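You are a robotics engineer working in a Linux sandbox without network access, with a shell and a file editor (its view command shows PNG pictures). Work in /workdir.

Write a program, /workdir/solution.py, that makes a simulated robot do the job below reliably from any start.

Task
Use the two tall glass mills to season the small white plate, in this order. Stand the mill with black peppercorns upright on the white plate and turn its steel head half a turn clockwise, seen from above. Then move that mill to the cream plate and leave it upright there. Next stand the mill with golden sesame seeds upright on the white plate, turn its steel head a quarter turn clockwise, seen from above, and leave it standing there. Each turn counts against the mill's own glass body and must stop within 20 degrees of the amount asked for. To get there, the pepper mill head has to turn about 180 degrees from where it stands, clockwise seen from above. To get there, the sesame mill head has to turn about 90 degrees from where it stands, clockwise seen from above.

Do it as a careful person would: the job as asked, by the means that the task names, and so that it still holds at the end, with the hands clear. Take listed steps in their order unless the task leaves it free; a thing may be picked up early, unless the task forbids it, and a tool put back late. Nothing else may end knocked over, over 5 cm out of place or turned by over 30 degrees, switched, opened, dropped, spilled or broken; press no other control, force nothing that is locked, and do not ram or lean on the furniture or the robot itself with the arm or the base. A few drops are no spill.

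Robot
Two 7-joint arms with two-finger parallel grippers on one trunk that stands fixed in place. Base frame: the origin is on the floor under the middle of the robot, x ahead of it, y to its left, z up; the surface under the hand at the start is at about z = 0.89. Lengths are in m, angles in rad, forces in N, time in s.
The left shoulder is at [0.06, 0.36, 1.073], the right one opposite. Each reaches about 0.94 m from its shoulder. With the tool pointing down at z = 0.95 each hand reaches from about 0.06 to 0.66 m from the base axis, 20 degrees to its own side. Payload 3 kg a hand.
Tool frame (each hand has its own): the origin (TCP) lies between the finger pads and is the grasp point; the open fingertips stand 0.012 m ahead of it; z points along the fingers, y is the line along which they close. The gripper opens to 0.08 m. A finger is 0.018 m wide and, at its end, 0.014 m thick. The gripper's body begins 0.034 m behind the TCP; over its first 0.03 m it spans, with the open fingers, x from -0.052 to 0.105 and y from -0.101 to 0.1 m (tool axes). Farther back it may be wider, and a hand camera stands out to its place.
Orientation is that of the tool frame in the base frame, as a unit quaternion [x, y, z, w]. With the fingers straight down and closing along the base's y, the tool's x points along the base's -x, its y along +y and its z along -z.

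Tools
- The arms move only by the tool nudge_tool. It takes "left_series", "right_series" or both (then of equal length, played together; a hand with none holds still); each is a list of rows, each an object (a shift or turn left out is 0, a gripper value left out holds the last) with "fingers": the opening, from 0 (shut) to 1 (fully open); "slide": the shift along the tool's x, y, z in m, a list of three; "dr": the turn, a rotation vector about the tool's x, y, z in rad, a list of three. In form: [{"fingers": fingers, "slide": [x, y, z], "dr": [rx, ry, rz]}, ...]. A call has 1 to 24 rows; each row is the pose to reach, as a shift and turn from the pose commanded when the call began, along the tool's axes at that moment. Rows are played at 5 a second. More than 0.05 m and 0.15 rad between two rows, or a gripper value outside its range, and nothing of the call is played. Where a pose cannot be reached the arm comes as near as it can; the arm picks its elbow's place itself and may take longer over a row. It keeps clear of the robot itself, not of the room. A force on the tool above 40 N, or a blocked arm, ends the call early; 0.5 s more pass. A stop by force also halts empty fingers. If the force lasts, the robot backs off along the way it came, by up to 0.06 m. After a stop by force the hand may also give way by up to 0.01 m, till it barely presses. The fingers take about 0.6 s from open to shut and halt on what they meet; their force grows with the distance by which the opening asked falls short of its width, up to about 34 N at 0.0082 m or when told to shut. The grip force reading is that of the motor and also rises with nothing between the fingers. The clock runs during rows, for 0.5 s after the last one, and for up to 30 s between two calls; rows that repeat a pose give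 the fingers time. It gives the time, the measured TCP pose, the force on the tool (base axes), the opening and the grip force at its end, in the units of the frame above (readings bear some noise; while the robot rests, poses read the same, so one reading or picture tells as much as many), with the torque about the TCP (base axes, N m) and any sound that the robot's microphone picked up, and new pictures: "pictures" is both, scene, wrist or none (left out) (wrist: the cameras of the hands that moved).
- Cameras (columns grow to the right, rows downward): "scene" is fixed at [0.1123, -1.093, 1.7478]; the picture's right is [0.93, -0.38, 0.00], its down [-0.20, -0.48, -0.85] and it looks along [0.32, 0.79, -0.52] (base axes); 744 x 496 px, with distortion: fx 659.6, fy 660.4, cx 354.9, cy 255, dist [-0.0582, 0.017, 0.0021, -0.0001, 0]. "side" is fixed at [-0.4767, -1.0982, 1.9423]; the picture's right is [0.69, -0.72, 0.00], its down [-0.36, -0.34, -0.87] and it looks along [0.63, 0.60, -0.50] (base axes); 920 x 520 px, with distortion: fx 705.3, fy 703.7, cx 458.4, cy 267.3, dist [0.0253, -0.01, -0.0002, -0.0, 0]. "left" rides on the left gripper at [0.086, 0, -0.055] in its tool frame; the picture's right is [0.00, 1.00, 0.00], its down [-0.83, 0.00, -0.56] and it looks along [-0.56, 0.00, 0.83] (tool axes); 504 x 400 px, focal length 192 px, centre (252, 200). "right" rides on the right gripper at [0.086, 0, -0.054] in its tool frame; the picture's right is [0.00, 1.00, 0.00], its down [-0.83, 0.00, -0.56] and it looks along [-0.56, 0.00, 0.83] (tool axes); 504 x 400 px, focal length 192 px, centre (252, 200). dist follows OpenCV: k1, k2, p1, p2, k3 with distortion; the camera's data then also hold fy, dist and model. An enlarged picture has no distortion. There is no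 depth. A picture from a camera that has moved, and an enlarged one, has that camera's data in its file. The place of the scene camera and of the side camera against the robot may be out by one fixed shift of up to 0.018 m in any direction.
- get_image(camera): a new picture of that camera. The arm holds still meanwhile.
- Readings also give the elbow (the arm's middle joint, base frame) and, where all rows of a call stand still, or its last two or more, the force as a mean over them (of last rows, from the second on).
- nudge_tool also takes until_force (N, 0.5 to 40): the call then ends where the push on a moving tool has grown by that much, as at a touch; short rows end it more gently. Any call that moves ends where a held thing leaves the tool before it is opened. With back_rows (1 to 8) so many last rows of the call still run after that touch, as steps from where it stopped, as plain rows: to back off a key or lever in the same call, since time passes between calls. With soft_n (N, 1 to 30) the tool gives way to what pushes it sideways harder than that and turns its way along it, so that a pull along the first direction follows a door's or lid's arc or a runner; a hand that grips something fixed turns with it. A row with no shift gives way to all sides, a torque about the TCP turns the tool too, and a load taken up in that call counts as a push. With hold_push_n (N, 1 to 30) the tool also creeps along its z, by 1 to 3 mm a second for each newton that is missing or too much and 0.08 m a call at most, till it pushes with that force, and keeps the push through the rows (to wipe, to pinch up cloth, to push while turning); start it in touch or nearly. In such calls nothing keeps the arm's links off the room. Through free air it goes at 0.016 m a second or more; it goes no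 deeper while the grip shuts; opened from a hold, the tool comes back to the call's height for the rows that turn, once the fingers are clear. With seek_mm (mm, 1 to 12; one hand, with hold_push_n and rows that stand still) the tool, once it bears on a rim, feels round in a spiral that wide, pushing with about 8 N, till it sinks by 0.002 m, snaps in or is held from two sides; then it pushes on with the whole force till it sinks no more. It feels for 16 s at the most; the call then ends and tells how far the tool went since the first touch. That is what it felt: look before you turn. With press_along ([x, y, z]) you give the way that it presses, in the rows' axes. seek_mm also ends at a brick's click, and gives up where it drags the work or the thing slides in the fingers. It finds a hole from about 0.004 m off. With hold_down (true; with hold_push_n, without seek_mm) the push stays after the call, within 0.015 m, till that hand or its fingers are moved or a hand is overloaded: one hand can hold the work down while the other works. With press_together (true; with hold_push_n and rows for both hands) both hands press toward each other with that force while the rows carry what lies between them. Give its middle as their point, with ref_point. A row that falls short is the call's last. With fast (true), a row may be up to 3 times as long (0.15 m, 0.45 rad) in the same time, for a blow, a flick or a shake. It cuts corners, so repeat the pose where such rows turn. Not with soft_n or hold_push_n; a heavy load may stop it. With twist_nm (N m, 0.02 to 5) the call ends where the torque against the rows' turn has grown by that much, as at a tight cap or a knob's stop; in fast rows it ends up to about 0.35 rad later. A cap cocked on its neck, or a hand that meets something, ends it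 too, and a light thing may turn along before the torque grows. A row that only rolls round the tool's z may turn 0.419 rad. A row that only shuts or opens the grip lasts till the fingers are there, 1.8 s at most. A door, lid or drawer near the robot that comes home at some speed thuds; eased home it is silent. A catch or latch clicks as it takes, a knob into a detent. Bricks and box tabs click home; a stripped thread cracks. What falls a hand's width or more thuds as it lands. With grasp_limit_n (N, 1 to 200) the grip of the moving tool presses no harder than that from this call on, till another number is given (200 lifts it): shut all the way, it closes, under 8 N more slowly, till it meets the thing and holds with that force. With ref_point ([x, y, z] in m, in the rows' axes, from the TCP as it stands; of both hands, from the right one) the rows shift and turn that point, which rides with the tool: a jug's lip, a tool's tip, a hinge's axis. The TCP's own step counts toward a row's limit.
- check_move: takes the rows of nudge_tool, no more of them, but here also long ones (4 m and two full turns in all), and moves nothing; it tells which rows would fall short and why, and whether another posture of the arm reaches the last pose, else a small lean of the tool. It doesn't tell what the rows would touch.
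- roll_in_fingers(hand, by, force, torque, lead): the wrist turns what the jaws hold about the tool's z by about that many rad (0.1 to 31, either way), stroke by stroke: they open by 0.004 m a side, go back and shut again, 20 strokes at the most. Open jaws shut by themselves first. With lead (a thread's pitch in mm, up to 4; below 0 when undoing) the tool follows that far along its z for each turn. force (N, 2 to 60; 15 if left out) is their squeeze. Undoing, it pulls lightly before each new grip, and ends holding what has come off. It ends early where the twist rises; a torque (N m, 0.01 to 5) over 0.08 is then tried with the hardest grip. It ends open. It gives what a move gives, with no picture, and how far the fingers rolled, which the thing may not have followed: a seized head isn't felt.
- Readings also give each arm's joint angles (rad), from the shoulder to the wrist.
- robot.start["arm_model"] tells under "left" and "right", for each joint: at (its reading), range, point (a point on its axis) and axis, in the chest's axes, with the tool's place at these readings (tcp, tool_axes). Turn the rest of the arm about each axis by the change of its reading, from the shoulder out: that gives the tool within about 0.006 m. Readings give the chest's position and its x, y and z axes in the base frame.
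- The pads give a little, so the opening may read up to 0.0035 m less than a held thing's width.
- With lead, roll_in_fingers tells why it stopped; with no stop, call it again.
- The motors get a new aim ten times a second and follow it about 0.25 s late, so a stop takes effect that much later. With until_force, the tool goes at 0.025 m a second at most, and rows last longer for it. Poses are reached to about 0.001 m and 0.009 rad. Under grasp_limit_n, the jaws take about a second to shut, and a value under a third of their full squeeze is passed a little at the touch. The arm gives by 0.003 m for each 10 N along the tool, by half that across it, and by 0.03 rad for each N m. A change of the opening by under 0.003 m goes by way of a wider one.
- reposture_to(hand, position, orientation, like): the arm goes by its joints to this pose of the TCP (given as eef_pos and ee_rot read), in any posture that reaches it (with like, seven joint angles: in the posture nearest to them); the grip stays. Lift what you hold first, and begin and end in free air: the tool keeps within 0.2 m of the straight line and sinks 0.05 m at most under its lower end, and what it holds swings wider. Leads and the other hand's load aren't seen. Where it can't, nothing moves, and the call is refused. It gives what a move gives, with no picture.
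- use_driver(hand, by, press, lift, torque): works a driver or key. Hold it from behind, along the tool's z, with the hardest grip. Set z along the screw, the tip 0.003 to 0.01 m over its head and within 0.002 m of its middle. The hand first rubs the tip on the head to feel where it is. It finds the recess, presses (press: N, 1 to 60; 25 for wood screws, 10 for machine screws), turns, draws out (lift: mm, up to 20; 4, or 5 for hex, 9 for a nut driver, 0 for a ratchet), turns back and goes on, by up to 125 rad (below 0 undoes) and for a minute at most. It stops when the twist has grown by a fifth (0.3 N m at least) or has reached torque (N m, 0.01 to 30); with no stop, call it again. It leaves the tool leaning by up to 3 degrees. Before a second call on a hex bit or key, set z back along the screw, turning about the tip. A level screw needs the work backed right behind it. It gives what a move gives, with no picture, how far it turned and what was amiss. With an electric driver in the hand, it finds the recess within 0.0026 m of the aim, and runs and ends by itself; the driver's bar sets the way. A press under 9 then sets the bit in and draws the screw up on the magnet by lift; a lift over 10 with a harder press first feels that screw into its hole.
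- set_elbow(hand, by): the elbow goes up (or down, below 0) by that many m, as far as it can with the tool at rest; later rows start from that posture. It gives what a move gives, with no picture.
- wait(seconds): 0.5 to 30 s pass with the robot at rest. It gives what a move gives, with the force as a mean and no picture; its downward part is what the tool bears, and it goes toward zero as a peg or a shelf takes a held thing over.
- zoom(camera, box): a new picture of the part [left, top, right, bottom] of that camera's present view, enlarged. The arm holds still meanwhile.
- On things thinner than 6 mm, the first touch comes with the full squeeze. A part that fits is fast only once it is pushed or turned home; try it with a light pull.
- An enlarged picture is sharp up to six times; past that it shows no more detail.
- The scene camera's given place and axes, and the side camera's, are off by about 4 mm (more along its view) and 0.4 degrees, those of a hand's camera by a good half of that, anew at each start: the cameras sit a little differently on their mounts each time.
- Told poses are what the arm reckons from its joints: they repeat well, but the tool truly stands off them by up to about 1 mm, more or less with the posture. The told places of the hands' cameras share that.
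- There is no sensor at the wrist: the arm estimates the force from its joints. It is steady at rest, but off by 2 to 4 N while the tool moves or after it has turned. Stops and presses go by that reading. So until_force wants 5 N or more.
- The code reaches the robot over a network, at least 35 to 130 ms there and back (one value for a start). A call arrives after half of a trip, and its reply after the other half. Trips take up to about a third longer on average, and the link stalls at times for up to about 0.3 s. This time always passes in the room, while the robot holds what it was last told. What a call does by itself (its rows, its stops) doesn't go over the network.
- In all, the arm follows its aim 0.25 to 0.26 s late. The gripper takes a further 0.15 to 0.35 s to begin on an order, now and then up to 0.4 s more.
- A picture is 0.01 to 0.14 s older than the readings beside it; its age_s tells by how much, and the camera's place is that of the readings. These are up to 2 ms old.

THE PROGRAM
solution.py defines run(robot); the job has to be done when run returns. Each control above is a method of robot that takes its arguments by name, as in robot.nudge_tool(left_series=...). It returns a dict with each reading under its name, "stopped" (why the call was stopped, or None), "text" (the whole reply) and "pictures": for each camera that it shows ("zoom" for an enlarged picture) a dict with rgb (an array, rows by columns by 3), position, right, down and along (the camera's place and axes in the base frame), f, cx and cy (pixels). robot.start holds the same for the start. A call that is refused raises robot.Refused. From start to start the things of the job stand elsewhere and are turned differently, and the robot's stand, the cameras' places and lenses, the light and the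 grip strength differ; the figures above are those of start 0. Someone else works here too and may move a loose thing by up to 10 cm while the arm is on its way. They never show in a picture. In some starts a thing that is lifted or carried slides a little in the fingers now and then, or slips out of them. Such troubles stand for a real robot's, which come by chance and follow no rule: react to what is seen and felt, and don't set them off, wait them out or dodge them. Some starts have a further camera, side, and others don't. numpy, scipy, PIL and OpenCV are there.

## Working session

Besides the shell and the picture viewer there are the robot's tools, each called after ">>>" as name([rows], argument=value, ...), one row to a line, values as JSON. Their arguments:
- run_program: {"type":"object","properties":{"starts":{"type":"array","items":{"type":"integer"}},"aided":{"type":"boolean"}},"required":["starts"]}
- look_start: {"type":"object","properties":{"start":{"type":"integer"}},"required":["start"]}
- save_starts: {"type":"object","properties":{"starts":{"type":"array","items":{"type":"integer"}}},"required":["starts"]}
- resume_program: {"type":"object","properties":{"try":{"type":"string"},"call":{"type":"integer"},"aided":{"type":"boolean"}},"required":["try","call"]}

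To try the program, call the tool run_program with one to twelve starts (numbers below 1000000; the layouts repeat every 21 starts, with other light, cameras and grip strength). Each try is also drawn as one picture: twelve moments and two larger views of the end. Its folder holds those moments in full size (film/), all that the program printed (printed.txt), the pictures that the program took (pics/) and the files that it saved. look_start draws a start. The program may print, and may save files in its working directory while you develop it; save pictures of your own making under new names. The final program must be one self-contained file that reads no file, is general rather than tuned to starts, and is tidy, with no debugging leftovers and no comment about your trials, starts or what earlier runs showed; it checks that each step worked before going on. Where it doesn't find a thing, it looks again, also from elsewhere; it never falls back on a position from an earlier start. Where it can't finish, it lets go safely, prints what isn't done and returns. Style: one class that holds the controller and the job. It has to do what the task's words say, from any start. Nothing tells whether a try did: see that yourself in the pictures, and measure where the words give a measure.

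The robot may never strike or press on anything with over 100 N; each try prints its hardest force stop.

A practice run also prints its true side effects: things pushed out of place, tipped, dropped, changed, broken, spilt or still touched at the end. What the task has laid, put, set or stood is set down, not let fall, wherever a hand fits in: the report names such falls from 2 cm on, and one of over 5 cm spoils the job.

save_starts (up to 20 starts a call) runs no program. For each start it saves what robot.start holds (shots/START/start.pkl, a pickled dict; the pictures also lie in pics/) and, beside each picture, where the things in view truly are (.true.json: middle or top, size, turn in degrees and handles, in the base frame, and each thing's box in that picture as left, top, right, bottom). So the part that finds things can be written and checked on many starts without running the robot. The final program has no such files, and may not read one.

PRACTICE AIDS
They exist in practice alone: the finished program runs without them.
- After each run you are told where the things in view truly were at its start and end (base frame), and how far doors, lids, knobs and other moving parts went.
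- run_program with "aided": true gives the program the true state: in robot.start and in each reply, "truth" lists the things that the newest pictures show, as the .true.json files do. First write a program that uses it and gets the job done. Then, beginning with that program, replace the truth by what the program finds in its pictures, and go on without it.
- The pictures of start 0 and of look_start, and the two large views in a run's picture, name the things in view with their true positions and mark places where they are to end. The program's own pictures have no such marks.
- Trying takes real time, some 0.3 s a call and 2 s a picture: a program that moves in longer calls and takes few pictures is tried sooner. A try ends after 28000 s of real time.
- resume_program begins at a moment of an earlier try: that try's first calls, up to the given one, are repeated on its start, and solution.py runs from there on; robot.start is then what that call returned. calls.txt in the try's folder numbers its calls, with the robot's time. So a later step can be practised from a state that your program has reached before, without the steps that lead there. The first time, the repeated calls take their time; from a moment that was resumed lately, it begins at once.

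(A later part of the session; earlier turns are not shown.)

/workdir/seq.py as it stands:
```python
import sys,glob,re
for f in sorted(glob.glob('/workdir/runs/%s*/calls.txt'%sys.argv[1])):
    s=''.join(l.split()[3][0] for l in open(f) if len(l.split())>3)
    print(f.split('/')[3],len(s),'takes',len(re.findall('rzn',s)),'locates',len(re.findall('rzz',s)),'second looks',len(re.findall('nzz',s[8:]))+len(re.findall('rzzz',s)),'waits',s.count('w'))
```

>>> run_program(starts=[31417,48211,57733,66029,170504,271828,314159,404041,577215,693147,828427,951413], aided=false)

```text
start 31417: the program ran to its end; ended at 250 s after 179 calls; force stops 0; side effects: none; picture: runs/020_start31417/film.png
truly, at the start (base frame, m): pepper mill middle [0.793, 0.069, 0.959], turned 42.0 degrees; side plate middle [0.38, 0.16, 0.9], turned 110.0 degrees; pepper mill head middle [0.793, 0.069, 1.053], turned to 0.0 degrees (shut 0.0, open 360.0); side plate middle [0.611, -0.284, 0.9], turned -22.0 degrees; sesame mill middle [0.917, 0.009, 0.959], turned 152.0 degrees; sesame mill head middle [0.917, 0.009, 1.053], turned to 0.0 degrees (shut 0.0, open 360.0); cotton glove middle [0.735, -0.134, 1.342], its own corners [[0.681, -0.084, 1.339], [0.697, -0.115, 1.267], [0.772, -0.176, 1.265], [0.761, -0.147, 1.436]], 22% lying open; rubber glove middle [0.74, -0.25, 1.285], its own corners [[0.672, -0.211, 1.217], [0.675, -0.23, 1.226], [0.799, -0.284, 1.149], [0.775, -0.258, 1.449]], 15% lying open; ladle middle [0.743, 0.186, 1.326], turned -38.0 degrees; serving spoon middle [0.746, 0.149, 1.323], turned -38.0 degrees; rubber glove middle [0.762, -0.237, 1.285], its own corners [[0.696, -0.194, 1.217], [0.727, -0.229, 1.448], [0.826, -0.262, 1.149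], [0.805, -0.244, 1.234]], 16% lying open; narrow turner middle [0.744, 0.101, 1.327], turned -38.0 degrees; cotton glove middle [0.767, -0.13, 1.342], its own corners [[0.73, -0.088, 1.265], [0.741, -0.117, 1.436], [0.821, -0.18, 1.339], [0.805, -0.149, 1.267]], 23% lying open; wide turner middle [0.746, 0.056, 1.32], turned -38.0 degrees; palm scrubber middle [0.754, -0.063, 1.352], turned -150.0 degrees; palm scrubber middle [0.736, -0.032, 1.36], turned -150.0 degrees
truly, at the end (base frame, m): pepper mill middle [0.612, -0.281, 0.966], turned 42.0 degrees; side plate middle [0.38, 0.16, 0.9], turned 110.0 degrees; pepper mill head middle [0.612, -0.281, 1.059], turned to -179.4 degrees (shut 0.0, open 360.0); side plate middle [0.611, -0.284, 0.9], turned -22.0 degrees; sesame mill middle [0.377, 0.161, 0.966], turned -177.0 degrees; sesame mill head middle [0.377, 0.161, 1.059], turned to -89.6 degrees (shut 0.0, open 360.0); rubber glove middle [0.74, -0.25, 1.285], its own corners [[0.672, -0.211, 1.217], [0.675, -0.23, 1.226], [0.799, -0.284, 1.149], [0.775, -0.258, 1.449]], 15% lying open; rubber glove middle [0.762, -0.237, 1.285], its own corners [[0.696, -0.194, 1.217], [0.727, -0.229, 1.448], [0.826, -0.262, 1.149], [0.805, -0.244, 1.234]], 16% lying open; mug middle [0.58, 0.37, 0.937], turned 110.0 degrees
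truly, parts that move: pepper mill head turns from 0 (shut) to 360 (open) degrees: 0 at the start, -179.4 to 0 on the way, -179.4 at the end; sesame mill head turns from 0 (shut) to 360 (open) degrees: 0 at the start, -89.6 to 0 on the way, -89.6 at the end; filter tap lever turns from 0 (shut) to 35 (open) degrees: -0 at the start, -0 to -0 on the way, -0 at the end; small tongs arm turns from 0 (shut) to 3 (open) degrees: -0 at the start, -0 to -0 on the way, -0 at the end
Done: turned the pepper mill by 180 and the sesame mill by 90 degrees.

start 48211: the program ran to its end; ended at 228 s after 167 calls; force stops 0; side effects: none; picture: runs/020_start48211/film.png
truly, at the start (base frame, m): pepper mill middle [0.782, -0.007, 0.959], turned -156.0 degrees; side plate middle [0.56, 0.029, 0.9], turned -12.0 degrees; pepper mill head middle [0.782, -0.007, 1.053], turned to 0.0 degrees (shut 0.0, open 360.0); side plate middle [0.395, -0.29, 0.9], turned -42.0 degrees; sesame mill middle [0.769, -0.112, 0.959], turned -42.0 degrees; sesame mill head middle [0.769, -0.112, 1.053], turned to 0.0 degrees (shut 0.0, open 360.0); rubber glove middle [0.74, -0.3, 1.285], its own corners [[0.672, -0.261, 1.217], [0.675, -0.28, 1.226], [0.799, -0.334, 1.149], [0.775, -0.308, 1.449]], 15% lying open; rubber glove middle [0.762, -0.287, 1.285], its own corners [[0.696, -0.244, 1.217], [0.727, -0.279, 1.448], [0.826, -0.312, 1.149], [0.805, -0.294, 1.234]], 16% lying open; cotton glove middle [0.735, -0.184, 1.342], its own corners [[0.681, -0.134, 1.339], [0.697, -0.165, 1.267], [0.772, -0.226, 1.265], [0.761, -0.197, 1.436]], 22% lying open; cotton glove middle [0.767, -0.18, 1.342], its own corners [[0.73, -0.138, 1.265], [0.741, -0.167, 1.436],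 [0.821, -0.23, 1.339], [0.805, -0.199, 1.267]], 23% lying open; ladle middle [0.743, 0.136, 1.326], turned -38.0 degrees; serving spoon middle [0.746, 0.099, 1.323], turned -38.0 degrees; narrow turner middle [0.744, 0.051, 1.327], turned -38.0 degrees; palm scrubber middle [0.754, -0.113, 1.352], turned -150.0 degrees; palm scrubber middle [0.736, -0.082, 1.36], turned -150.0 degrees; wide turner middle [0.746, 0.006, 1.32], turned -38.0 degrees
truly, at the end (base frame, m): pepper mill middle [0.397, -0.289, 0.966], turned -157.0 degrees; side plate middle [0.56, 0.029, 0.9], turned -12.0 degrees; pepper mill head middle [0.397, -0.289, 1.059], turned to -179.9 degrees (shut 0.0, open 360.0); side plate middle [0.395, -0.29, 0.9], turned -42.0 degrees; sesame mill middle [0.561, 0.03, 0.966], turned -42.0 degrees; sesame mill head middle [0.561, 0.03, 1.059], turned to -89.8 degrees (shut 0.0, open 360.0); rubber glove middle [0.74, -0.3, 1.285], its own corners [[0.672, -0.261, 1.217], [0.675, -0.28, 1.226], [0.799, -0.334, 1.149], [0.775, -0.308, 1.449]], 15% lying open; rubber glove middle [0.762, -0.287, 1.285], its own corners [[0.696, -0.244, 1.217], [0.727, -0.279, 1.448], [0.826, -0.312, 1.149], [0.805, -0.294, 1.234]], 16% lying open; cotton glove middle [0.735, -0.184, 1.342], its own corners [[0.681, -0.134, 1.339], [0.697, -0.165, 1.267], [0.772, -0.226, 1.265], [0.761, -0.197, 1.436]], 22% lying open
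truly, parts that move: pepper mill head turns from 0 (shut) to 360 (open) degrees: 0 at the start, -179.9 to 0 on the way, -179.9 at the end; sesame mill head turns from 0 (shut) to 360 (open) degrees: 0 at the start, -89.8 to 0 on the way, -89.8 at the end; filter tap lever turns from 0 (shut) to 35 (open) degrees: -0 at the start, -0 to -0 on the way, -0 at the end; small tongs arm turns from 0 (shut) to 3 (open) degrees: -0 at the start, -0 to -0 on the way, -0 at the end; room light switch turns from -5 (shut) to 5 (open) degrees: 5 at the start, 5 to 5 on the way, 5 at the end; downlight switch turns from -5 (shut) to 5 (open) degrees: 5 at the start, 5 to 5 on the way, 5 at the end; kitchen scale tare button slides from 0 (shut) to 2 (open) mm: -0 at the start, -0 to -0 on the way, -0 at the end
Done: turned the pepper mill by 179 and the sesame mill by 90 degrees.

start 57733: the program ran to its end; ended at 250 s after 176 calls; force stops 0; side effects: none; picture: runs/020_start57733/film.png
truly, at the start (base frame, m): pepper mill middle [0.784, 0.108, 0.959], turned -154.0 degrees; side plate middle [0.528, 0.078, 0.9], turned -69.0 degrees; pepper mill head middle [0.784, 0.108, 1.053], turned to 0.0 degrees (shut 0.0, open 360.0); side plate middle [0.627, -0.229, 0.9], turned 144.0 degrees; sesame mill middle [0.89, 0.043, 0.959], turned -90.0 degrees; sesame mill head middle [0.89, 0.043, 1.053], turned to -0.0 degrees (shut 0.0, open 360.0); ladle middle [0.743, 0.236, 1.326], turned -38.0 degrees; serving spoon middle [0.746, 0.199, 1.323], turned -38.0 degrees; narrow turner middle [0.745, 0.151, 1.327], turned -38.0 degrees; wide turner middle [0.746, 0.106, 1.32], turned -38.0 degrees; cotton glove middle [0.735, -0.084, 1.342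], its own corners [[0.681, -0.034, 1.339], [0.697, -0.065, 1.267], [0.772, -0.126, 1.265], [0.761, -0.097, 1.436]], 22% lying open; rubber glove middle [0.74, -0.2, 1.285], its own corners [[0.672, -0.161, 1.217], [0.675, -0.18, 1.226], [0.799, -0.234, 1.149], [0.775, -0.208, 1.449]], 15% lying open; wooden spatula middle [0.745, 0.055, 1.285], turned -38.0 degrees; rubber glove middle [0.762, -0.187, 1.285], its own corners [[0.696, -0.144, 1.217], [0.727, -0.179, 1.448], [0.826, -0.212, 1.149], [0.805, -0.194, 1.234]], 16% lying open; cotton glove middle [0.767, -0.08, 1.342], its own corners [[0.73, -0.038, 1.265], [0.741, -0.067, 1.436], [0.821, -0.13, 1.339], [0.805, -0.099, 1.267]], 23% lying open; palm scrubber middle [0.736, 0.018, 1.36], turned -150.0 degrees
truly, at the end (base frame, m): pepper mill middle [0.628, -0.229, 0.966], turned -154.0 degrees; side plate middle [0.528, 0.078, 0.9], turned -69.0 degrees; pepper mill head middle [0.628, -0.229, 1.059], turned to -179.3 degrees (shut 0.0, open 360.0); side plate middle [0.627, -0.229, 0.9], turned 144.0 degrees; sesame mill middle [0.527, 0.079, 0.966], turned -96.0 degrees; sesame mill head middle [0.527, 0.079, 1.059], turned to -89.8 degrees (shut 0.0, open 360.0); ladle middle [0.743, 0.236, 1.326], turned -38.0 degrees; rubber glove middle [0.74, -0.2, 1.285], its own corners [[0.672, -0.161, 1.217], [0.675, -0.18, 1.226], [0.799, -0.234, 1.149], [0.775, -0.208, 1.449]], 15% lying open; mug middle [0.58, 0.42, 0.937], turned 110.0 degrees; serving spoon middle [0.746, 0.199, 1.323], turned -38.0 degrees
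truly, parts that move: pepper mill head turns from 0 (shut) to 360 (open) degrees: 0 at the start, -179.3 to 0 on the way, -179.3 at the end; sesame mill head turns from 0 (shut) to 360 (open) degrees: -0 at the start, -89.8 to -0 on the way, -89.8 at the end; filter tap lever turns from 0 (shut) to 35 (open) degrees: -0 at the start, -0 to -0 on the way, -0 at the end; hand soap pump slides from 0 (shut) to 16 (open) mm: -0 at the start, -0 to -0 on the way, -0 at the end; small tongs arm turns from 0 (shut) to 3 (open) degrees: -0 at the start, -0 to -0 on the way, -0 at the end
Done: turned the pepper mill by 179 and the sesame mill by 90 degrees.

start 66029: the program ran to its end; ended at 246 s after 182 calls; force stops 0; side effects: none; picture: runs/020_start66029/film.png
truly, at the start (base frame, m): pepper mill middle [0.756, -0.021, 0.959], turned 74.0 degrees; side plate middle [0.531, 0.125, 0.9], turned -169.0 degrees; pepper mill head middle [0.756, -0.021, 1.053], turned to 0.0 degrees (shut 0.0, open 360.0); side plate middle [0.615, -0.206, 0.9], turned -13.0 degrees; sesame mill middle [0.89, -0.056, 0.959], turned -90.0 degrees; sesame mill head middle [0.89, -0.056, 1.053], turned to -0.0 degrees (shut 0.0, open 360.0); ladle middle [0.743, 0.136, 1.326], turned -38.0 degrees; serving spoon middle [0.746, 0.099, 1.323], turned -38.0 degrees; narrow turner middle [0.744, 0.051, 1.327], turned -38.0 degrees; cotton glove middle [0.735, -0.184, 1.342], its own corners [[0.681, -0.134, 1.339], [0.697, -0.165, 1.267], [0.772, -0.226, 1.265], [0.761, -0.197, 1.436]], 22% lying open; cotton glove loop middle [0.744, -0.182, 1.447], turned -91.0 degrees; wide turner middle [0.746, 0.006, 1.32], turned -38.0 degrees; palm scrubber middle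 [0.736, -0.082, 1.36], turned -150.0 degrees; cotton glove loop middle [0.758, -0.182, 1.447], turned -91.0 degrees; palm scrubber middle [0.754, -0.113, 1.352], turned -150.0 degrees; rubber glove loop middle [0.744, -0.293, 1.46], turned -91.0 degrees
truly, at the end (base frame, m): pepper mill middle [0.615, -0.208, 0.966], turned 74.0 degrees; side plate middle [0.531, 0.125, 0.9], turned -169.0 degrees; pepper mill head middle [0.615, -0.208, 1.059], turned to -178.6 degrees (shut 0.0, open 360.0); side plate middle [0.615, -0.206, 0.9], turned -13.0 degrees; sesame mill middle [0.539, 0.125, 0.966], turned -66.0 degrees; sesame mill head middle [0.539, 0.125, 1.059], turned to -89.7 degrees (shut 0.0, open 360.0); rubber glove middle [0.74, -0.299, 1.285], its own corners [[0.672, -0.261, 1.217], [0.675, -0.28, 1.226], [0.799, -0.334, 1.149], [0.775, -0.307, 1.449]], 15% lying open; rubber glove middle [0.762, -0.286, 1.285], its own corners [[0.696, -0.244, 1.217], [0.727, -0.279, 1.448], [0.826, -0.311, 1.149], [0.805, -0.293, 1.234]], 16% lying open; rubber glove loop middle [0.744, -0.293, 1.46], turned -91.0 degrees; cotton glove middle [0.735, -0.184, 1.342], its own corners [[0.681, -0.134, 1.339], [0.697, -0.165, 1.267], [0.772, -0.226, 1.265], [0.761, -0.197, 1.436]], 22% lying open; rubber glove loop middle [0.758, -0.293, 1.46], turned -91.0 degrees
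truly, parts that move: pepper mill head turns from 0 (shut) to 360 (open) degrees: 0 at the start, -178.6 to 0 on the way, -178.6 at the end; sesame mill head turns from 0 (shut) to 360 (open) degrees: -0 at the start, -89.7 to -0 on the way, -89.7 at the end; room light switch turns from -5 (shut) to 5 (open) degrees: 5 at the start, 5 to 5 on the way, 5 at the end; downlight switch turns from -5 (shut) to 5 (open) degrees: 5 at the start, 5 to 5 on the way, 5 at the end; strip light switch turns from -5 (shut) to 5 (open) degrees: 5 at the start, 5 to 5 on the way, 5 at the end
Done: turned the pepper mill by 179 and the sesame mill by 90 degrees.

start 170504: the program ran to its end; ended at 256 s after 187 calls; force stops 0; side effects: none; picture: runs/020_start170504/film.png
truly, at the start (base frame, m): pepper mill middle [0.756, -0.021, 0.959], turned 74.0 degrees; side plate middle [0.531, 0.125, 0.9], turned -169.0 degrees; pepper mill head middle [0.756, -0.021, 1.053], turned to 0.0 degrees (shut 0.0, open 360.0); side plate middle [0.615, -0.206, 0.9], turned -13.0 degrees; sesame mill middle [0.89, -0.056, 0.959], turned -90.0 degrees; sesame mill head middle [0.89, -0.056, 1.053], turned to -0.0 degrees (shut 0.0, open 360.0); ladle middle [0.743, 0.136, 1.326], turned -38.0 degrees; serving spoon middle [0.746, 0.099, 1.323], turned -38.0 degrees; narrow turner middle [0.744, 0.051, 1.327], turned -38.0 degrees; wide turner middle [0.746, 0.006, 1.32], turned -38.0 degrees; cotton glove middle [0.735, -0.184, 1.342], its own corners [[0.681, -0.134, 1.339], [0.697, -0.165, 1.267], [0.772, -0.226, 1.265], [0.761, -0.197, 1.436]], 22% lying open; wooden spatula middle [0.745, -0.045, 1.285], turned -38.0 degrees; palm scrubber middle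 [0.736, -0.082, 1.36], turned -150.0 degrees; rubber glove middle [0.74, -0.299, 1.285], its own corners [[0.672, -0.261, 1.217], [0.675, -0.28, 1.226], [0.799, -0.334, 1.149], [0.775, -0.307, 1.449]], 15% lying open; cotton glove middle [0.767, -0.18, 1.342], its own corners [[0.73, -0.138, 1.265], [0.741, -0.167, 1.436], [0.821, -0.23, 1.339], [0.805, -0.199, 1.267]], 23% lying open; palm scrubber middle [0.754, -0.113, 1.352], turned -150.0 degrees
truly, at the end (base frame, m): pepper mill middle [0.616, -0.206, 0.966], turned 74.0 degrees; side plate middle [0.531, 0.125, 0.9], turned -169.0 degrees; pepper mill head middle [0.616, -0.206, 1.059], turned to -178.8 degrees (shut 0.0, open 360.0); side plate middle [0.615, -0.206, 0.9], turned -13.0 degrees; sesame mill middle [0.535, 0.125, 0.966], turned -86.0 degrees; sesame mill head middle [0.535, 0.125, 1.059], turned to -89.8 degrees (shut 0.0, open 360.0); rubber glove middle [0.74, -0.299, 1.285], its own corners [[0.672, -0.261, 1.217], [0.675, -0.28, 1.226], [0.799, -0.334, 1.149], [0.775, -0.307, 1.449]], 15% lying open; rubber glove middle [0.762, -0.286, 1.285], its own corners [[0.696, -0.244, 1.217], [0.727, -0.279, 1.448], [0.826, -0.311, 1.149], [0.805, -0.293, 1.234]], 16% lying open; cotton glove middle [0.735, -0.184, 1.342], its own corners [[0.681, -0.134, 1.339], [0.697, -0.165, 1.267], [0.772, -0.226, 1.265], [0.761, -0.197, 1.436]], 22% lying open
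truly, parts that move: pepper mill head turns from 0 (shut) to 360 (open) degrees: 0 at the start, -178.8 to 0 on the way, -178.8 at the end; sesame mill head turns from 0 (shut) to 360 (open) degrees: -0 at the start, -89.8 to -0 on the way, -89.8 at the end; filter tap lever turns from 0 (shut) to 35 (open) degrees: -0 at the start, -0 to -0 on the way, -0 at the end; room light switch turns from -5 (shut) to 5 (open) degrees: 5 at the start, 5 to 5 on the way, 5 at the end
Done: turned the pepper mill by 179 and the sesame mill by 90 degrees.

start 271828: the program ran to its end; ended at 245 s after 176 calls; force stops 0; side effects: none; picture: runs/020_start271828/film.png
truly, at the start (base frame, m): pepper mill middle [0.784, 0.108, 0.959], turned -154.0 degrees; side plate middle [0.528, 0.078, 0.9], turned -69.0 degrees; pepper mill head middle [0.784, 0.108, 1.053], turned to 0.0 degrees (shut 0.0, open 360.0); side plate middle [0.627, -0.229, 0.9], turned 145.0 degrees; sesame mill middle [0.89, 0.044, 0.959], turned -90.0 degrees; sesame mill head middle [0.89, 0.044, 1.053], turned to -0.0 degrees (shut 0.0, open 360.0); cotton glove middle [0.735, -0.084, 1.342], its own corners [[0.681, -0.034, 1.339], [0.697, -0.065, 1.267], [0.772, -0.126, 1.265], [0.761, -0.097, 1.436]], 22% lying open; serving spoon middle [0.746, 0.199, 1.323], turned -38.0 degrees; narrow turner middle [0.744, 0.151, 1.327], turned -38.0 degrees; rubber glove middle [0.74, -0.199, 1.285], its own corners [[0.672, -0.161, 1.217], [0.675, -0.18, 1.226], [0.799, -0.234, 1.149], [0.775, -0.207, 1.449]], 15% lying open; ladle middle [0.743, 0.236, 1.326], turned -38.0 degrees; wide turner middle [0.746, 0.106, 1.32], turned -38.0 degrees; rubber glove middle [0.762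, -0.186, 1.285], its own corners [[0.696, -0.144, 1.217], [0.727, -0.179, 1.448], [0.826, -0.211, 1.149], [0.805, -0.193, 1.234]], 16% lying open; cotton glove middle [0.767, -0.08, 1.342], its own corners [[0.73, -0.038, 1.265], [0.741, -0.067, 1.436], [0.821, -0.13, 1.339], [0.805, -0.099, 1.267]], 23% lying open; palm scrubber middle [0.736, 0.018, 1.36], turned -150.0 degrees; palm scrubber middle [0.754, -0.013, 1.352], turned -150.0 degrees
truly, at the end (base frame, m): pepper mill middle [0.628, -0.232, 0.966], turned -153.0 degrees; side plate middle [0.528, 0.078, 0.9], turned -69.0 degrees; pepper mill head middle [0.628, -0.232, 1.059], turned to -179.5 degrees (shut 0.0, open 360.0); side plate middle [0.627, -0.229, 0.9], turned 144.0 degrees; sesame mill middle [0.524, 0.081, 0.966], turned -90.0 degrees; sesame mill head middle [0.524, 0.081, 1.059], turned to -90.1 degrees (shut 0.0, open 360.0); ladle middle [0.743, 0.236, 1.326], turned -38.0 degrees; rubber glove middle [0.74, -0.199, 1.285], its own corners [[0.672, -0.161, 1.217], [0.675, -0.18, 1.226], [0.799, -0.234, 1.149], [0.775, -0.207, 1.449]], 15% lying open; mug middle [0.58, 0.42, 0.937], turned 110.0 degrees; serving spoon middle [0.746, 0.199, 1.323], turned -38.0 degrees
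truly, parts that move: pepper mill head turns from 0 (shut) to 360 (open) degrees: 0 at the start, -179.5 to 0 on the way, -179.5 at the end; sesame mill head turns from 0 (shut) to 360 (open) degrees: -0 at the start, -90.1 to -0 on the way, -90.1 at the end; filter tap lever turns from 0 (shut) to 35 (open) degrees: -0 at the start, -0 to -0 on the way, -0 at the end; hand soap pump slides from 0 (shut) to 16 (open) mm: -0 at the start, -0 to -0 on the way, -0 at the end; small tongs arm turns from 0 (shut) to 3 (open) degrees: -0 at the start, -0 to -0 on the way, -0 at the end; long tongs arm turns from 0 (shut) to 4 (open) degrees: -0 at the start, -0 to -0 on the way, -0 at the end
Done: turned the pepper mill by 179 and the sesame mill by 90 degrees.

start 314159: the program ran to its end; ended at 257 s after 193 calls; force stops 0; side effects: none; picture: runs/020_start314159/film.png
truly, at the start (base frame, m): pepper mill middle [0.8, 0.11, 0.959], turned -136.0 degrees; side plate middle [0.434, 0.108, 0.9], turned 105.0 degrees; pepper mill head middle [0.8, 0.11, 1.053], turned to 0.0 degrees (shut 0.0, open 360.0); side plate middle [0.677, -0.261, 0.9], turned 79.0 degrees; sesame mill middle [0.801, -0.028, 0.959], turned -24.0 degrees; sesame mill head middle [0.801, -0.028, 1.053], turned to 0.0 degrees (shut 0.0, open 360.0); cotton glove middle [0.735, -0.184, 1.342], its own corners [[0.681, -0.134, 1.339], [0.697, -0.165, 1.267], [0.772, -0.226, 1.265], [0.761, -0.197, 1.436]], 22% lying open; palm scrubber middle [0.736, -0.082, 1.36], turned -150.0 degrees; palm scrubber middle [0.754, -0.113, 1.352], turned -150.0 degrees; cotton glove middle [0.767, -0.18, 1.342], its own corners [[0.73, -0.138, 1.265], [0.741, -0.167, 1.436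], [0.821, -0.23, 1.339], [0.805, -0.199, 1.267]], 23% lying open; ladle middle [0.743, 0.136, 1.326], turned -38.0 degrees; rubber glove middle [0.74, -0.299, 1.285], its own corners [[0.672, -0.261, 1.217], [0.675, -0.28, 1.226], [0.799, -0.334, 1.149], [0.775, -0.307, 1.449]], 15% lying open; serving spoon middle [0.746, 0.099, 1.323], turned -38.0 degrees; wooden spatula middle [0.745, -0.045, 1.285], turned -38.0 degrees; rubber glove middle [0.762, -0.286, 1.285], its own corners [[0.696, -0.244, 1.217], [0.727, -0.279, 1.448], [0.826, -0.311, 1.149], [0.805, -0.293, 1.234]], 16% lying open; narrow turner middle [0.744, 0.051, 1.327], turned -38.0 degrees
truly, at the end (base frame, m): pepper mill middle [0.676, -0.259, 0.966], turned -148.0 degrees; side plate middle [0.434, 0.108, 0.9], turned 105.0 degrees; pepper mill head middle [0.676, -0.259, 1.059], turned to -180.2 degrees (shut 0.0, open 360.0); side plate middle [0.677, -0.261, 0.9], turned 79.0 degrees; sesame mill middle [0.431, 0.108, 0.966], turned -29.0 degrees; sesame mill head middle [0.431, 0.108, 1.059], turned to -89.9 degrees (shut 0.0, open 360.0); rubber glove middle [0.74, -0.299, 1.285], its own corners [[0.672, -0.261, 1.217], [0.675, -0.28, 1.226], [0.799, -0.334, 1.149], [0.775, -0.307, 1.449]], 15% lying open; rubber glove middle [0.762, -0.286, 1.285], its own corners [[0.696, -0.244, 1.217], [0.727, -0.279, 1.448], [0.826, -0.311, 1.149], [0.805, -0.293, 1.234]], 16% lying open; cotton glove middle [0.735, -0.184, 1.342], its own corners [[0.681, -0.134, 1.339], [0.697, -0.165, 1.267], [0.772, -0.226, 1.265], [0.761, -0.197, 1.436]], 22% lying open
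truly, parts that move: pepper mill head turns from 0 (shut) to 360 (open) degrees: 0 at the start, -180.2 to 0 on the way, -180.2 at the end; sesame mill head turns from 0 (shut) to 360 (open) degrees: 0 at the start, -89.9 to 0 on the way, -89.9 at the end; small tongs arm turns from 0 (shut) to 3 (open) degrees: -0 at the start, -0 to -0 on the way, -0 at the end; filter tap lever turns from 0 (shut) to 35 (open) degrees: -0 at the start, -0 to -0 on the way, -0 at the end; long tongs arm turns from 0 (shut) to 4 (open) degrees: -0 at the start, -0 to -0 on the way, -0 at the end
Done: turned the pepper mill by 180 and the sesame mill by 90 degrees.

start 404041: the program ran to its end; ended at 274 s after 180 calls; force stops 0; side effects: none; picture: runs/020_start404041/film.png
truly, at the start (base frame, m): pepper mill middle [0.793, 0.069, 0.959], turned 42.0 degrees; side plate middle [0.38, 0.16, 0.9], turned 110.0 degrees; pepper mill head middle [0.793, 0.069, 1.053], turned to 0.0 degrees (shut 0.0, open 360.0); side plate middle [0.611, -0.284, 0.9], turned -22.0 degrees; sesame mill middle [0.917, 0.009, 0.959], turned 152.0 degrees; sesame mill head middle [0.917, 0.009, 1.053], turned to 0.0 degrees (shut 0.0, open 360.0); cotton glove middle [0.735, -0.134, 1.342], its own corners [[0.681, -0.084, 1.339], [0.697, -0.115, 1.267], [0.772, -0.176, 1.265], [0.761, -0.147, 1.436]], 22% lying open; rubber glove middle [0.74, -0.25, 1.285], its own corners [[0.672, -0.211, 1.217], [0.675, -0.23, 1.226], [0.799, -0.284, 1.149], [0.775, -0.258, 1.449]], 15% lying open; rubber glove middle [0.762, -0.237, 1.285], its own corners [[0.696, -0.194, 1.217], [0.727, -0.229, 1.448], [0.826, -0.262, 1.149], [0.805, -0.244, 1.234]], 16% lying open; cotton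 glove middle [0.767, -0.13, 1.342], its own corners [[0.73, -0.088, 1.265], [0.741, -0.117, 1.436], [0.821, -0.18, 1.339], [0.805, -0.149, 1.267]], 23% lying open; palm scrubber middle [0.754, -0.063, 1.352], turned -150.0 degrees; cotton glove loop middle [0.744, -0.132, 1.447], turned -91.0 degrees; palm scrubber middle [0.736, -0.032, 1.36], turned -150.0 degrees; rubber glove loop middle [0.744, -0.243, 1.46], turned -91.0 degrees; cotton glove loop middle [0.758, -0.132, 1.447], turned -91.0 degrees; rubber glove loop middle [0.758, -0.243, 1.46], turned -91.0 degrees
truly, at the end (base frame, m): pepper mill middle [0.61, -0.284, 0.966], turned 13.0 degrees; side plate middle [0.38, 0.16, 0.9], turned 110.0 degrees; pepper mill head middle [0.61, -0.284, 1.059], turned to -180.0 degrees (shut 0.0, open 360.0); side plate middle [0.611, -0.284, 0.9], turned -22.0 degrees; sesame mill middle [0.377, 0.153, 0.966], turned -177.0 degrees; sesame mill head middle [0.377, 0.153, 1.059], turned to -90.0 degrees (shut 0.0, open 360.0); rubber glove middle [0.74, -0.25, 1.285], its own corners [[0.672, -0.211, 1.217], [0.675, -0.23, 1.226], [0.799, -0.284, 1.149], [0.775, -0.258, 1.449]], 15% lying open; rubber glove middle [0.762, -0.237, 1.285], its own corners [[0.696, -0.194, 1.217], [0.727, -0.229, 1.448], [0.826, -0.262, 1.149], [0.805, -0.244, 1.234]], 16% lying open; mug middle [0.58, 0.37, 0.937], turned 110.0 degrees
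truly, parts that move: pepper mill head turns from 0 (shut) to 360 (open) degrees: 0 at the start, -180 to 0.1 on the way, -180 at the end; sesame mill head turns from 0 (shut) to 360 (open) degrees: 0 at the start, -90 to 0 on the way, -90 at the end; filter tap lever turns from 0 (shut) to 35 (open) degrees: -0 at the start, -0 to -0 on the way, -0 at the end; small tongs arm turns from 0 (shut) to 3 (open) degrees: -0 at the start, -0 to -0 on the way, -0 at the end
Done: turned the pepper mill by 180 and the sesame mill by 90 degrees.

start 577215: the program ran to its end; ended at 252 s after 183 calls; force stops 0; side effects: none; picture: runs/020_start577215/film.png
truly, at the start (base frame, m): pepper mill middle [0.727, -0.056, 0.959], turned -93.0 degrees; side plate middle [0.443, 0.015, 0.9], turned -145.0 degrees; pepper mill head middle [0.727, -0.056, 1.053], turned to 0.0 degrees (shut 0.0, open 360.0); side plate middle [0.578, -0.263, 0.9], turned -44.0 degrees; sesame mill middle [0.858, -0.105, 0.959], turned -91.0 degrees; sesame mill head middle [0.858, -0.105, 1.053], turned to 0.0 degrees (shut 0.0, open 360.0); cotton glove middle [0.735, -0.234, 1.342], its own corners [[0.681, -0.184, 1.339], [0.697, -0.215, 1.267], [0.772, -0.276, 1.265], [0.761, -0.247, 1.436]], 22% lying open; rubber glove middle [0.74, -0.35, 1.285], its own corners [[0.672, -0.311, 1.217], [0.675, -0.33, 1.226], [0.799, -0.384, 1.149], [0.775, -0.358, 1.449]], 15% lying open; cotton glove middle [0.767, -0.23, 1.342], its own corners [[0.73, -0.188, 1.265], [0.741, -0.217, 1.436], [0.821, -0.28, 1.339], [0.805, -0.249, 1.267]], 23% lying open; rubber glove middle [0.762, -0.337, 1.285], its own corners [[0.696, -0.294, 1.217], [0.727, -0.329, 1.448], [0.826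, -0.362, 1.149], [0.805, -0.344, 1.234]], 16% lying open; palm scrubber middle [0.754, -0.163, 1.352], turned -150.0 degrees; cotton glove loop middle [0.744, -0.232, 1.447], turned -91.0 degrees; palm scrubber middle [0.736, -0.132, 1.36], turned -150.0 degrees; rubber glove loop middle [0.744, -0.343, 1.46], turned -91.0 degrees; cotton glove loop middle [0.758, -0.232, 1.447], turned -91.0 degrees; rubber glove loop middle [0.758, -0.343, 1.46], turned -91.0 degrees
truly, at the end (base frame, m): pepper mill middle [0.578, -0.261, 0.966], turned -93.0 degrees; side plate middle [0.443, 0.015, 0.9], turned -145.0 degrees; pepper mill head middle [0.578, -0.261, 1.059], turned to -179.8 degrees (shut 0.0, open 360.0); side plate middle [0.578, -0.263, 0.9], turned -44.0 degrees; sesame mill middle [0.442, 0.016, 0.966], turned -92.0 degrees; sesame mill head middle [0.442, 0.016, 1.059], turned to -89.8 degrees (shut 0.0, open 360.0); rubber glove middle [0.74, -0.35, 1.285], its own corners [[0.672, -0.311, 1.217], [0.675, -0.33, 1.226], [0.799, -0.384, 1.149], [0.775, -0.358, 1.449]], 15% lying open; rubber glove middle [0.762, -0.337, 1.285], its own corners [[0.696, -0.294, 1.217], [0.727, -0.329, 1.448], [0.826, -0.362, 1.149], [0.805, -0.344, 1.234]], 16% lying open; cotton glove middle [0.735, -0.234, 1.342], its own corners [[0.681, -0.184, 1.339], [0.697, -0.215, 1.267], [0.772, -0.276, 1.265], [0.761, -0.247, 1.436]], 22% lying open; rubber glove loop middle [0.744, -0.343, 1.46], turned -91.0 degrees; rubber glove loop middle [0.758, -0.343, 1.46], turned -91.0 degrees
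truly, parts that move: pepper mill head turns from 0 (shut) to 360 (open) degrees: 0 at the start, -179.8 to 0 on the way, -179.8 at the end; sesame mill head turns from 0 (shut) to 360 (open) degrees: 0 at the start, -89.8 to 0 on the way, -89.8 at the end; room light switch turns from -5 (shut) to 5 (open) degrees: 5 at the start, 5 to 5 on the way, 5 at the end; downlight switch turns from -5 (shut) to 5 (open) degrees: 5 at the start, 5 to 5 on the way, 5 at the end
Done: turned the pepper mill by 180 and the sesame mill by 90 degrees.

start 693147: the program ran to its end; ended at 237 s after 170 calls; force stops 0; side effects: none; picture: runs/020_start693147/film.png
truly, at the start (base frame, m): pepper mill middle [0.782, 0.095, 0.959], turned 119.0 degrees; side plate middle [0.551, 0.03, 0.9], turned 126.0 degrees; pepper mill head middle [0.782, 0.095, 1.053], turned to 0.0 degrees (shut 0.0, open 360.0); side plate middle [0.373, -0.305, 0.9], turned 174.0 degrees; sesame mill middle [0.762, -0.084, 0.959], turned 66.0 degrees; sesame mill head middle [0.762, -0.084, 1.053], turned to 0.0 degrees (shut 0.0, open 360.0); ladle middle [0.743, 0.136, 1.326], turned -38.0 degrees; serving spoon middle [0.746, 0.099, 1.323], turned -38.0 degrees; cotton glove middle [0.735, -0.184, 1.342], its own corners [[0.681, -0.134, 1.339], [0.697, -0.165, 1.267], [0.772, -0.226, 1.265], [0.761, -0.197, 1.436]], 22% lying open; cotton glove loop middle [0.744, -0.182, 1.447], turned -91.0 degrees; narrow turner middle [0.744, 0.051, 1.327], turned -38.0 degrees; rubber glove loop middle [0.744, -0.293, 1.46], turned -91.0 degrees; cotton glove loop middle [0.758, -0.182, 1.447], turned -91.0 degrees; palm scrubber middle [0.736, -0.082, 1.36], turned -150.0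 degrees; cotton glove middle [0.767, -0.18, 1.342], its own corners [[0.73, -0.138, 1.265], [0.741, -0.167, 1.436], [0.821, -0.23, 1.339], [0.805, -0.199, 1.267]], 23% lying open; palm scrubber middle [0.754, -0.113, 1.352], turned -150.0 degrees
truly, at the end (base frame, m): pepper mill middle [0.374, -0.306, 0.966], turned 119.0 degrees; side plate middle [0.551, 0.03, 0.9], turned 126.0 degrees; pepper mill head middle [0.374, -0.306, 1.059], turned to -180.0 degrees (shut 0.0, open 360.0); side plate middle [0.373, -0.305, 0.9], turned 175.0 degrees; sesame mill middle [0.55, 0.029, 0.966], turned 66.0 degrees; sesame mill head middle [0.55, 0.029, 1.059], turned to -89.5 degrees (shut 0.0, open 360.0); rubber glove middle [0.74, -0.299, 1.285], its own corners [[0.672, -0.261, 1.217], [0.675, -0.28, 1.226], [0.799, -0.334, 1.149], [0.775, -0.307, 1.449]], 15% lying open; rubber glove middle [0.762, -0.286, 1.285], its own corners [[0.696, -0.244, 1.217], [0.727, -0.279, 1.448], [0.826, -0.311, 1.149], [0.805, -0.293, 1.234]], 16% lying open; rubber glove loop middle [0.744, -0.293, 1.46], turned -91.0 degrees; cotton glove middle [0.735, -0.184, 1.342], its own corners [[0.681, -0.134, 1.339], [0.697, -0.165, 1.267], [0.772, -0.226, 1.265], [0.761, -0.197, 1.436]], 22% lying open; rubber glove loop middle [0.758, -0.293, 1.46], turned -91.0 degrees
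truly, parts that move: pepper mill head turns from 0 (shut) to 360 (open) degrees: 0 at the start, -180 to 0 on the way, -180 at the end; sesame mill head turns from 0 (shut) to 360 (open) degrees: 0 at the start, -89.5 to 0 on the way, -89.5 at the end; kitchen scale tare button slides from 0 (shut) to 2 (open) mm: -0 at the start, -0 to -0 on the way, -0 at the end; downlight switch turns from -5 (shut) to 5 (open) degrees: 5 at the start, 5 to 5 on the way, 5 at the end; strip light switch turns from -5 (shut) to 5 (open) degrees: 5 at the start, 5 to 5 on the way, 5 at the end
Done: turned the pepper mill by 180 and the sesame mill by 90 degrees.

start 828427: the program ran to its end; ended at 263 s after 191 calls; force stops 0; side effects: none; picture: runs/020_start828427/film.png
truly, at the start (base frame, m): pepper mill middle [0.802, 0.034, 0.959], turned -34.0 degrees; side plate middle [0.612, 0.06, 0.9], turned -177.0 degrees; pepper mill head middle [0.802, 0.034, 1.053], turned to 0.0 degrees (shut 0.0, open 360.0); side plate middle [0.414, -0.194, 0.9], turned 47.0 degrees; sesame mill middle [0.769, -0.124, 0.959], turned 94.0 degrees; sesame mill head middle [0.769, -0.124, 1.053], turned to 0.0 degrees (shut 0.0, open 360.0); rubber glove middle [0.74, -0.3, 1.285], its own corners [[0.672, -0.261, 1.217], [0.675, -0.28, 1.226], [0.799, -0.334, 1.149], [0.775, -0.308, 1.449]], 15% lying open; rubber glove middle [0.762, -0.287, 1.285], its own corners [[0.696, -0.244, 1.217], [0.727, -0.279, 1.448], [0.826, -0.312, 1.149], [0.805, -0.294, 1.234]], 16% lying open; cotton glove middle [0.735, -0.184, 1.342], its own corners [[0.681, -0.134, 1.339], [0.697, -0.165, 1.267], [0.772, -0.226, 1.265], [0.761, -0.197, 1.436]], 22% lying open;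 rubber glove loop middle [0.744, -0.293, 1.46], turned -91.0 degrees; rubber glove loop middle [0.758, -0.293, 1.46], turned -91.0 degrees; cotton glove middle [0.767, -0.18, 1.342], its own corners [[0.73, -0.138, 1.265], [0.741, -0.167, 1.436], [0.821, -0.23, 1.339], [0.805, -0.199, 1.267]], 23% lying open; cotton glove loop middle [0.744, -0.182, 1.447], turned -91.0 degrees; cotton glove loop middle [0.758, -0.182, 1.447], turned -91.0 degrees; palm scrubber middle [0.754, -0.113, 1.352], turned -150.0 degrees; palm scrubber middle [0.736, -0.082, 1.36], turned -150.0 degrees
truly, at the end (base frame, m): pepper mill middle [0.409, -0.193, 0.966], turned -41.0 degrees; side plate middle [0.612, 0.06, 0.9], turned -177.0 degrees; pepper mill head middle [0.409, -0.193, 1.059], turned to -178.6 degrees (shut 0.0, open 360.0); side plate middle [0.414, -0.194, 0.9], turned 47.0 degrees; sesame mill middle [0.609, 0.06, 0.966], turned 94.0 degrees; sesame mill head middle [0.609, 0.06, 1.059], turned to -89.2 degrees (shut 0.0, open 360.0); rubber glove middle [0.74, -0.3, 1.285], its own corners [[0.672, -0.261, 1.217], [0.675, -0.28, 1.226], [0.799, -0.334, 1.149], [0.775, -0.308, 1.449]], 15% lying open; rubber glove middle [0.762, -0.287, 1.285], its own corners [[0.696, -0.244, 1.217], [0.727, -0.279, 1.448], [0.826, -0.312, 1.149], [0.805, -0.294, 1.234]], 16% lying open; cotton glove middle [0.735, -0.184, 1.342], its own corners [[0.681, -0.134, 1.339], [0.697, -0.165, 1.267], [0.772, -0.226, 1.265], [0.761, -0.197, 1.436]], 22% lying open
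truly, parts that move: pepper mill head turns from 0 (shut) to 360 (open) degrees: 0 at the start, -178.6 to 0 on the way, -178.6 at the end; sesame mill head turns from 0 (shut) to 360 (open) degrees: 0 at the start, -89.2 to 0 on the way, -89.2 at the end; kitchen scale tare button slides from 0 (shut) to 2 (open) mm: -0 at the start, -0 to -0 on the way, -0 at the end; downlight switch turns from -5 (shut) to 5 (open) degrees: 5 at the start, 5 to 5 on the way, 5 at the end
Done: turned the pepper mill by 179 and the sesame mill by 90 degrees.

start 951413: the program ran to its end; ended at 286 s after 205 calls; force stops 0; side effects: none; picture: runs/020_start951413/film.png
truly, at the start (base frame, m): pepper mill middle [0.843, -0.048, 0.959], turned -177.0 degrees; side plate middle [0.424, 0.088, 0.9], turned -30.0 degrees; pepper mill head middle [0.843, -0.048, 1.053], turned to 0.0 degrees (shut 0.0, open 360.0); side plate middle [0.384, -0.176, 0.9], turned 178.0 degrees; sesame mill middle [0.744, -0.084, 0.959], turned 7.0 degrees; sesame mill head middle [0.744, -0.084, 1.053], turned to 0.0 degrees (shut 0.0, open 360.0); rubber glove middle [0.74, -0.3, 1.285], its own corners [[0.672, -0.261, 1.217], [0.675, -0.28, 1.226], [0.799, -0.334, 1.149], [0.775, -0.308, 1.449]], 15% lying open; cotton glove middle [0.735, -0.184, 1.342], its own corners [[0.681, -0.134, 1.339], [0.697, -0.165, 1.267], [0.772, -0.226, 1.265], [0.761, -0.197, 1.436]], 22% lying open; rubber glove middle [0.762, -0.287, 1.285], its own corners [[0.696, -0.244, 1.217], [0.727, -0.279, 1.448], [0.826, -0.312, 1.149], [0.805, -0.294, 1.234]], 16% lying open; cotton glove middle [0.767, -0.18, 1.342], its own corners [[0.73, -0.138, 1.265], [0.741, -0.167, 1.436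], [0.821, -0.23, 1.339], [0.805, -0.199, 1.267]], 23% lying open; rubber glove loop middle [0.744, -0.293, 1.46], turned -91.0 degrees; cotton glove loop middle [0.744, -0.182, 1.447], turned -91.0 degrees; palm scrubber middle [0.754, -0.113, 1.352], turned -150.0 degrees; palm scrubber middle [0.736, -0.082, 1.36], turned -150.0 degrees; ladle middle [0.743, 0.136, 1.326], turned -38.0 degrees; rubber glove loop middle [0.758, -0.293, 1.46], turned -91.0 degrees
truly, at the end (base frame, m): pepper mill middle [0.385, -0.177, 0.966], turned -175.0 degrees; side plate middle [0.424, 0.088, 0.9], turned -30.0 degrees; pepper mill head middle [0.385, -0.177, 1.059], turned to -180.2 degrees (shut 0.0, open 360.0); side plate middle [0.384, -0.176, 0.9], turned 178.0 degrees; sesame mill middle [0.424, 0.095, 0.966], turned -6.0 degrees; sesame mill head middle [0.424, 0.095, 1.059], turned to -89.8 degrees (shut 0.0, open 360.0); rubber glove middle [0.74, -0.3, 1.285], its own corners [[0.672, -0.261, 1.217], [0.675, -0.28, 1.226], [0.799, -0.334, 1.149], [0.775, -0.308, 1.449]], 15% lying open; rubber glove middle [0.762, -0.287, 1.285], its own corners [[0.696, -0.244, 1.217], [0.727, -0.279, 1.448], [0.826, -0.312, 1.149], [0.805, -0.294, 1.234]], 16% lying open; rubber glove loop middle [0.744, -0.293, 1.46], turned -91.0 degrees; cotton glove middle [0.735, -0.184, 1.342], its own corners [[0.681, -0.134, 1.339], [0.697, -0.165, 1.267], [0.772, -0.226, 1.265], [0.761, -0.197, 1.436]], 22% lying open; rubber glove loop middle [0.758, -0.293, 1.46], turned -91.0 degrees
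truly, parts that move: pepper mill head turns from 0 (shut) to 360 (open) degrees: 0 at the start, -180.2 to 0 on the way, -180.2 at the end; sesame mill head turns from 0 (shut) to 360 (open) degrees: 0 at the start, -89.8 to 0 on the way, -89.8 at the end; room light switch turns from -5 (shut) to 5 (open) degrees: 5 at the start, 5 to 5 on the way, 5 at the end; downlight switch turns from -5 (shut) to 5 (open) degrees: 5 at the start, 5 to 5 on the way, 5 at the end
Done: turned the pepper mill by 180 and the sesame mill by 90 degrees.
```

```bash
cd /workdir && python seq.py 020 && cmp solution.py runs/020_start951413/solution.py && cmp solution.py final_v2.py && echo same && grep -nE "open\(|pickle|truth|DEV|imwrite|start [0-9]|trial" solution.py; grep -n "print(" solution.py
```

```text
020_start170504 187 takes 5 locates 5 second looks 2 waits 1
020_start271828 176 takes 5 locates 5 second looks 0 waits 0
020_start314159 193 takes 5 locates 5 second looks 2 waits 0
020_start31417 179 takes 5 locates 5 second looks 0 waits 0
020_start404041 180 takes 5 locates 5 second looks 0 waits 0
020_start48211 167 takes 5 locates 5 second looks 0 waits 0
020_start577215 183 takes 5 locates 5 second looks 1 waits 0
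020_start57733 176 takes 5 locates 5 second looks 0 waits 0
020_start66029 182 takes 5 locates 5 second looks 2 waits 0
020_start693147 170 takes 5 locates 5 second looks 0 waits 0
020_start828427 191 takes 5 locates 5 second looks 1 waits 0
020_start951413 205 takes 6 locates 6 second looks 0 waits 0
same
266:                print("Stopped:", trouble)
267:                print("Not done:", "; ".join(left[0] for left in steps[done:]))
270:        print("Done: turned the pepper mill by {:.0f} and the sesame mill by {:.0f} degrees.".format(
321:            print("The hands are not clear:", trouble)
```

View /workdir/runs/020_start693147/film.png

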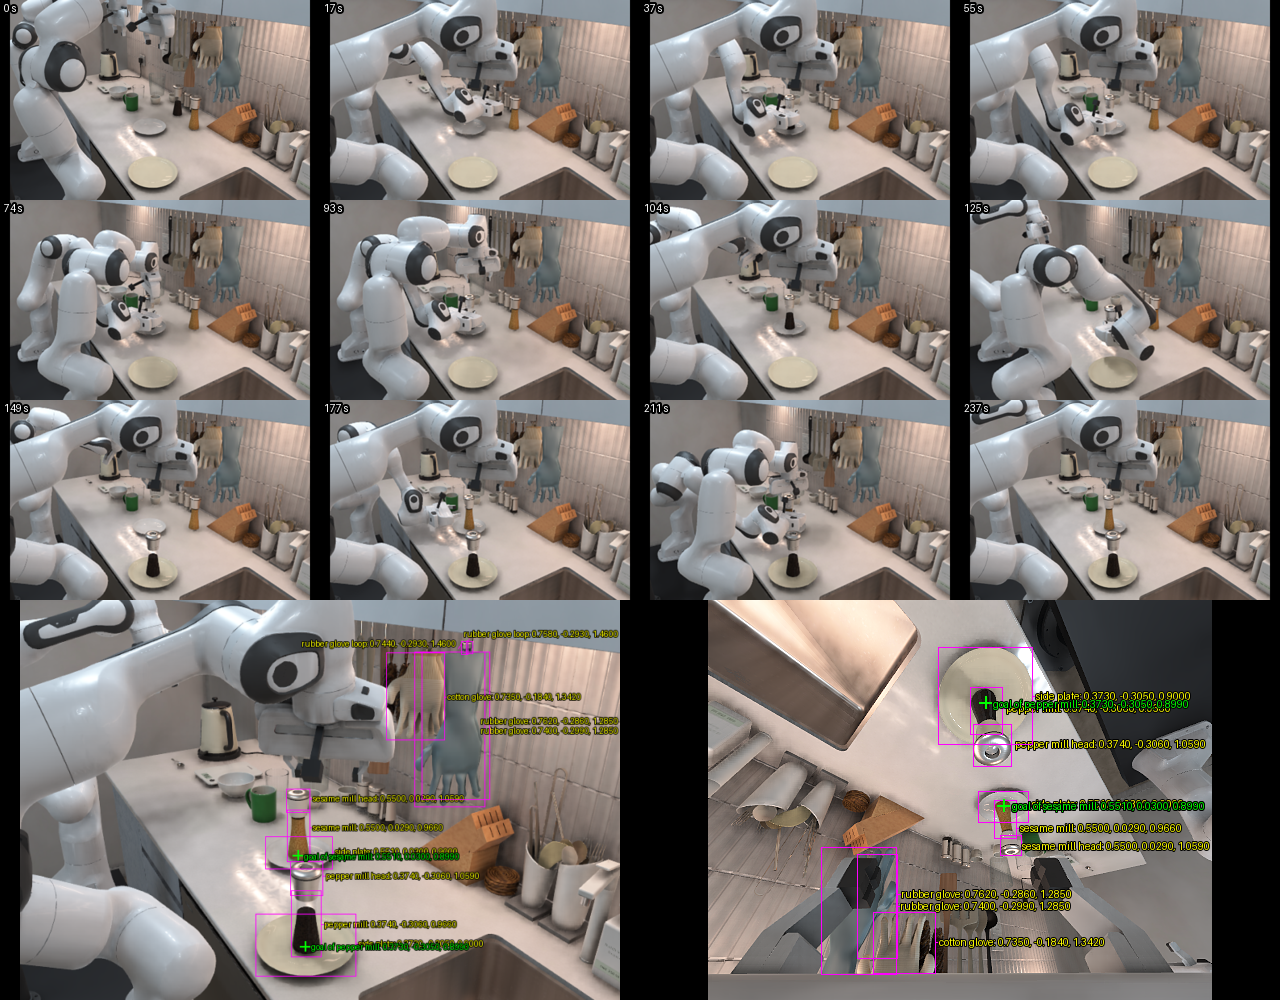

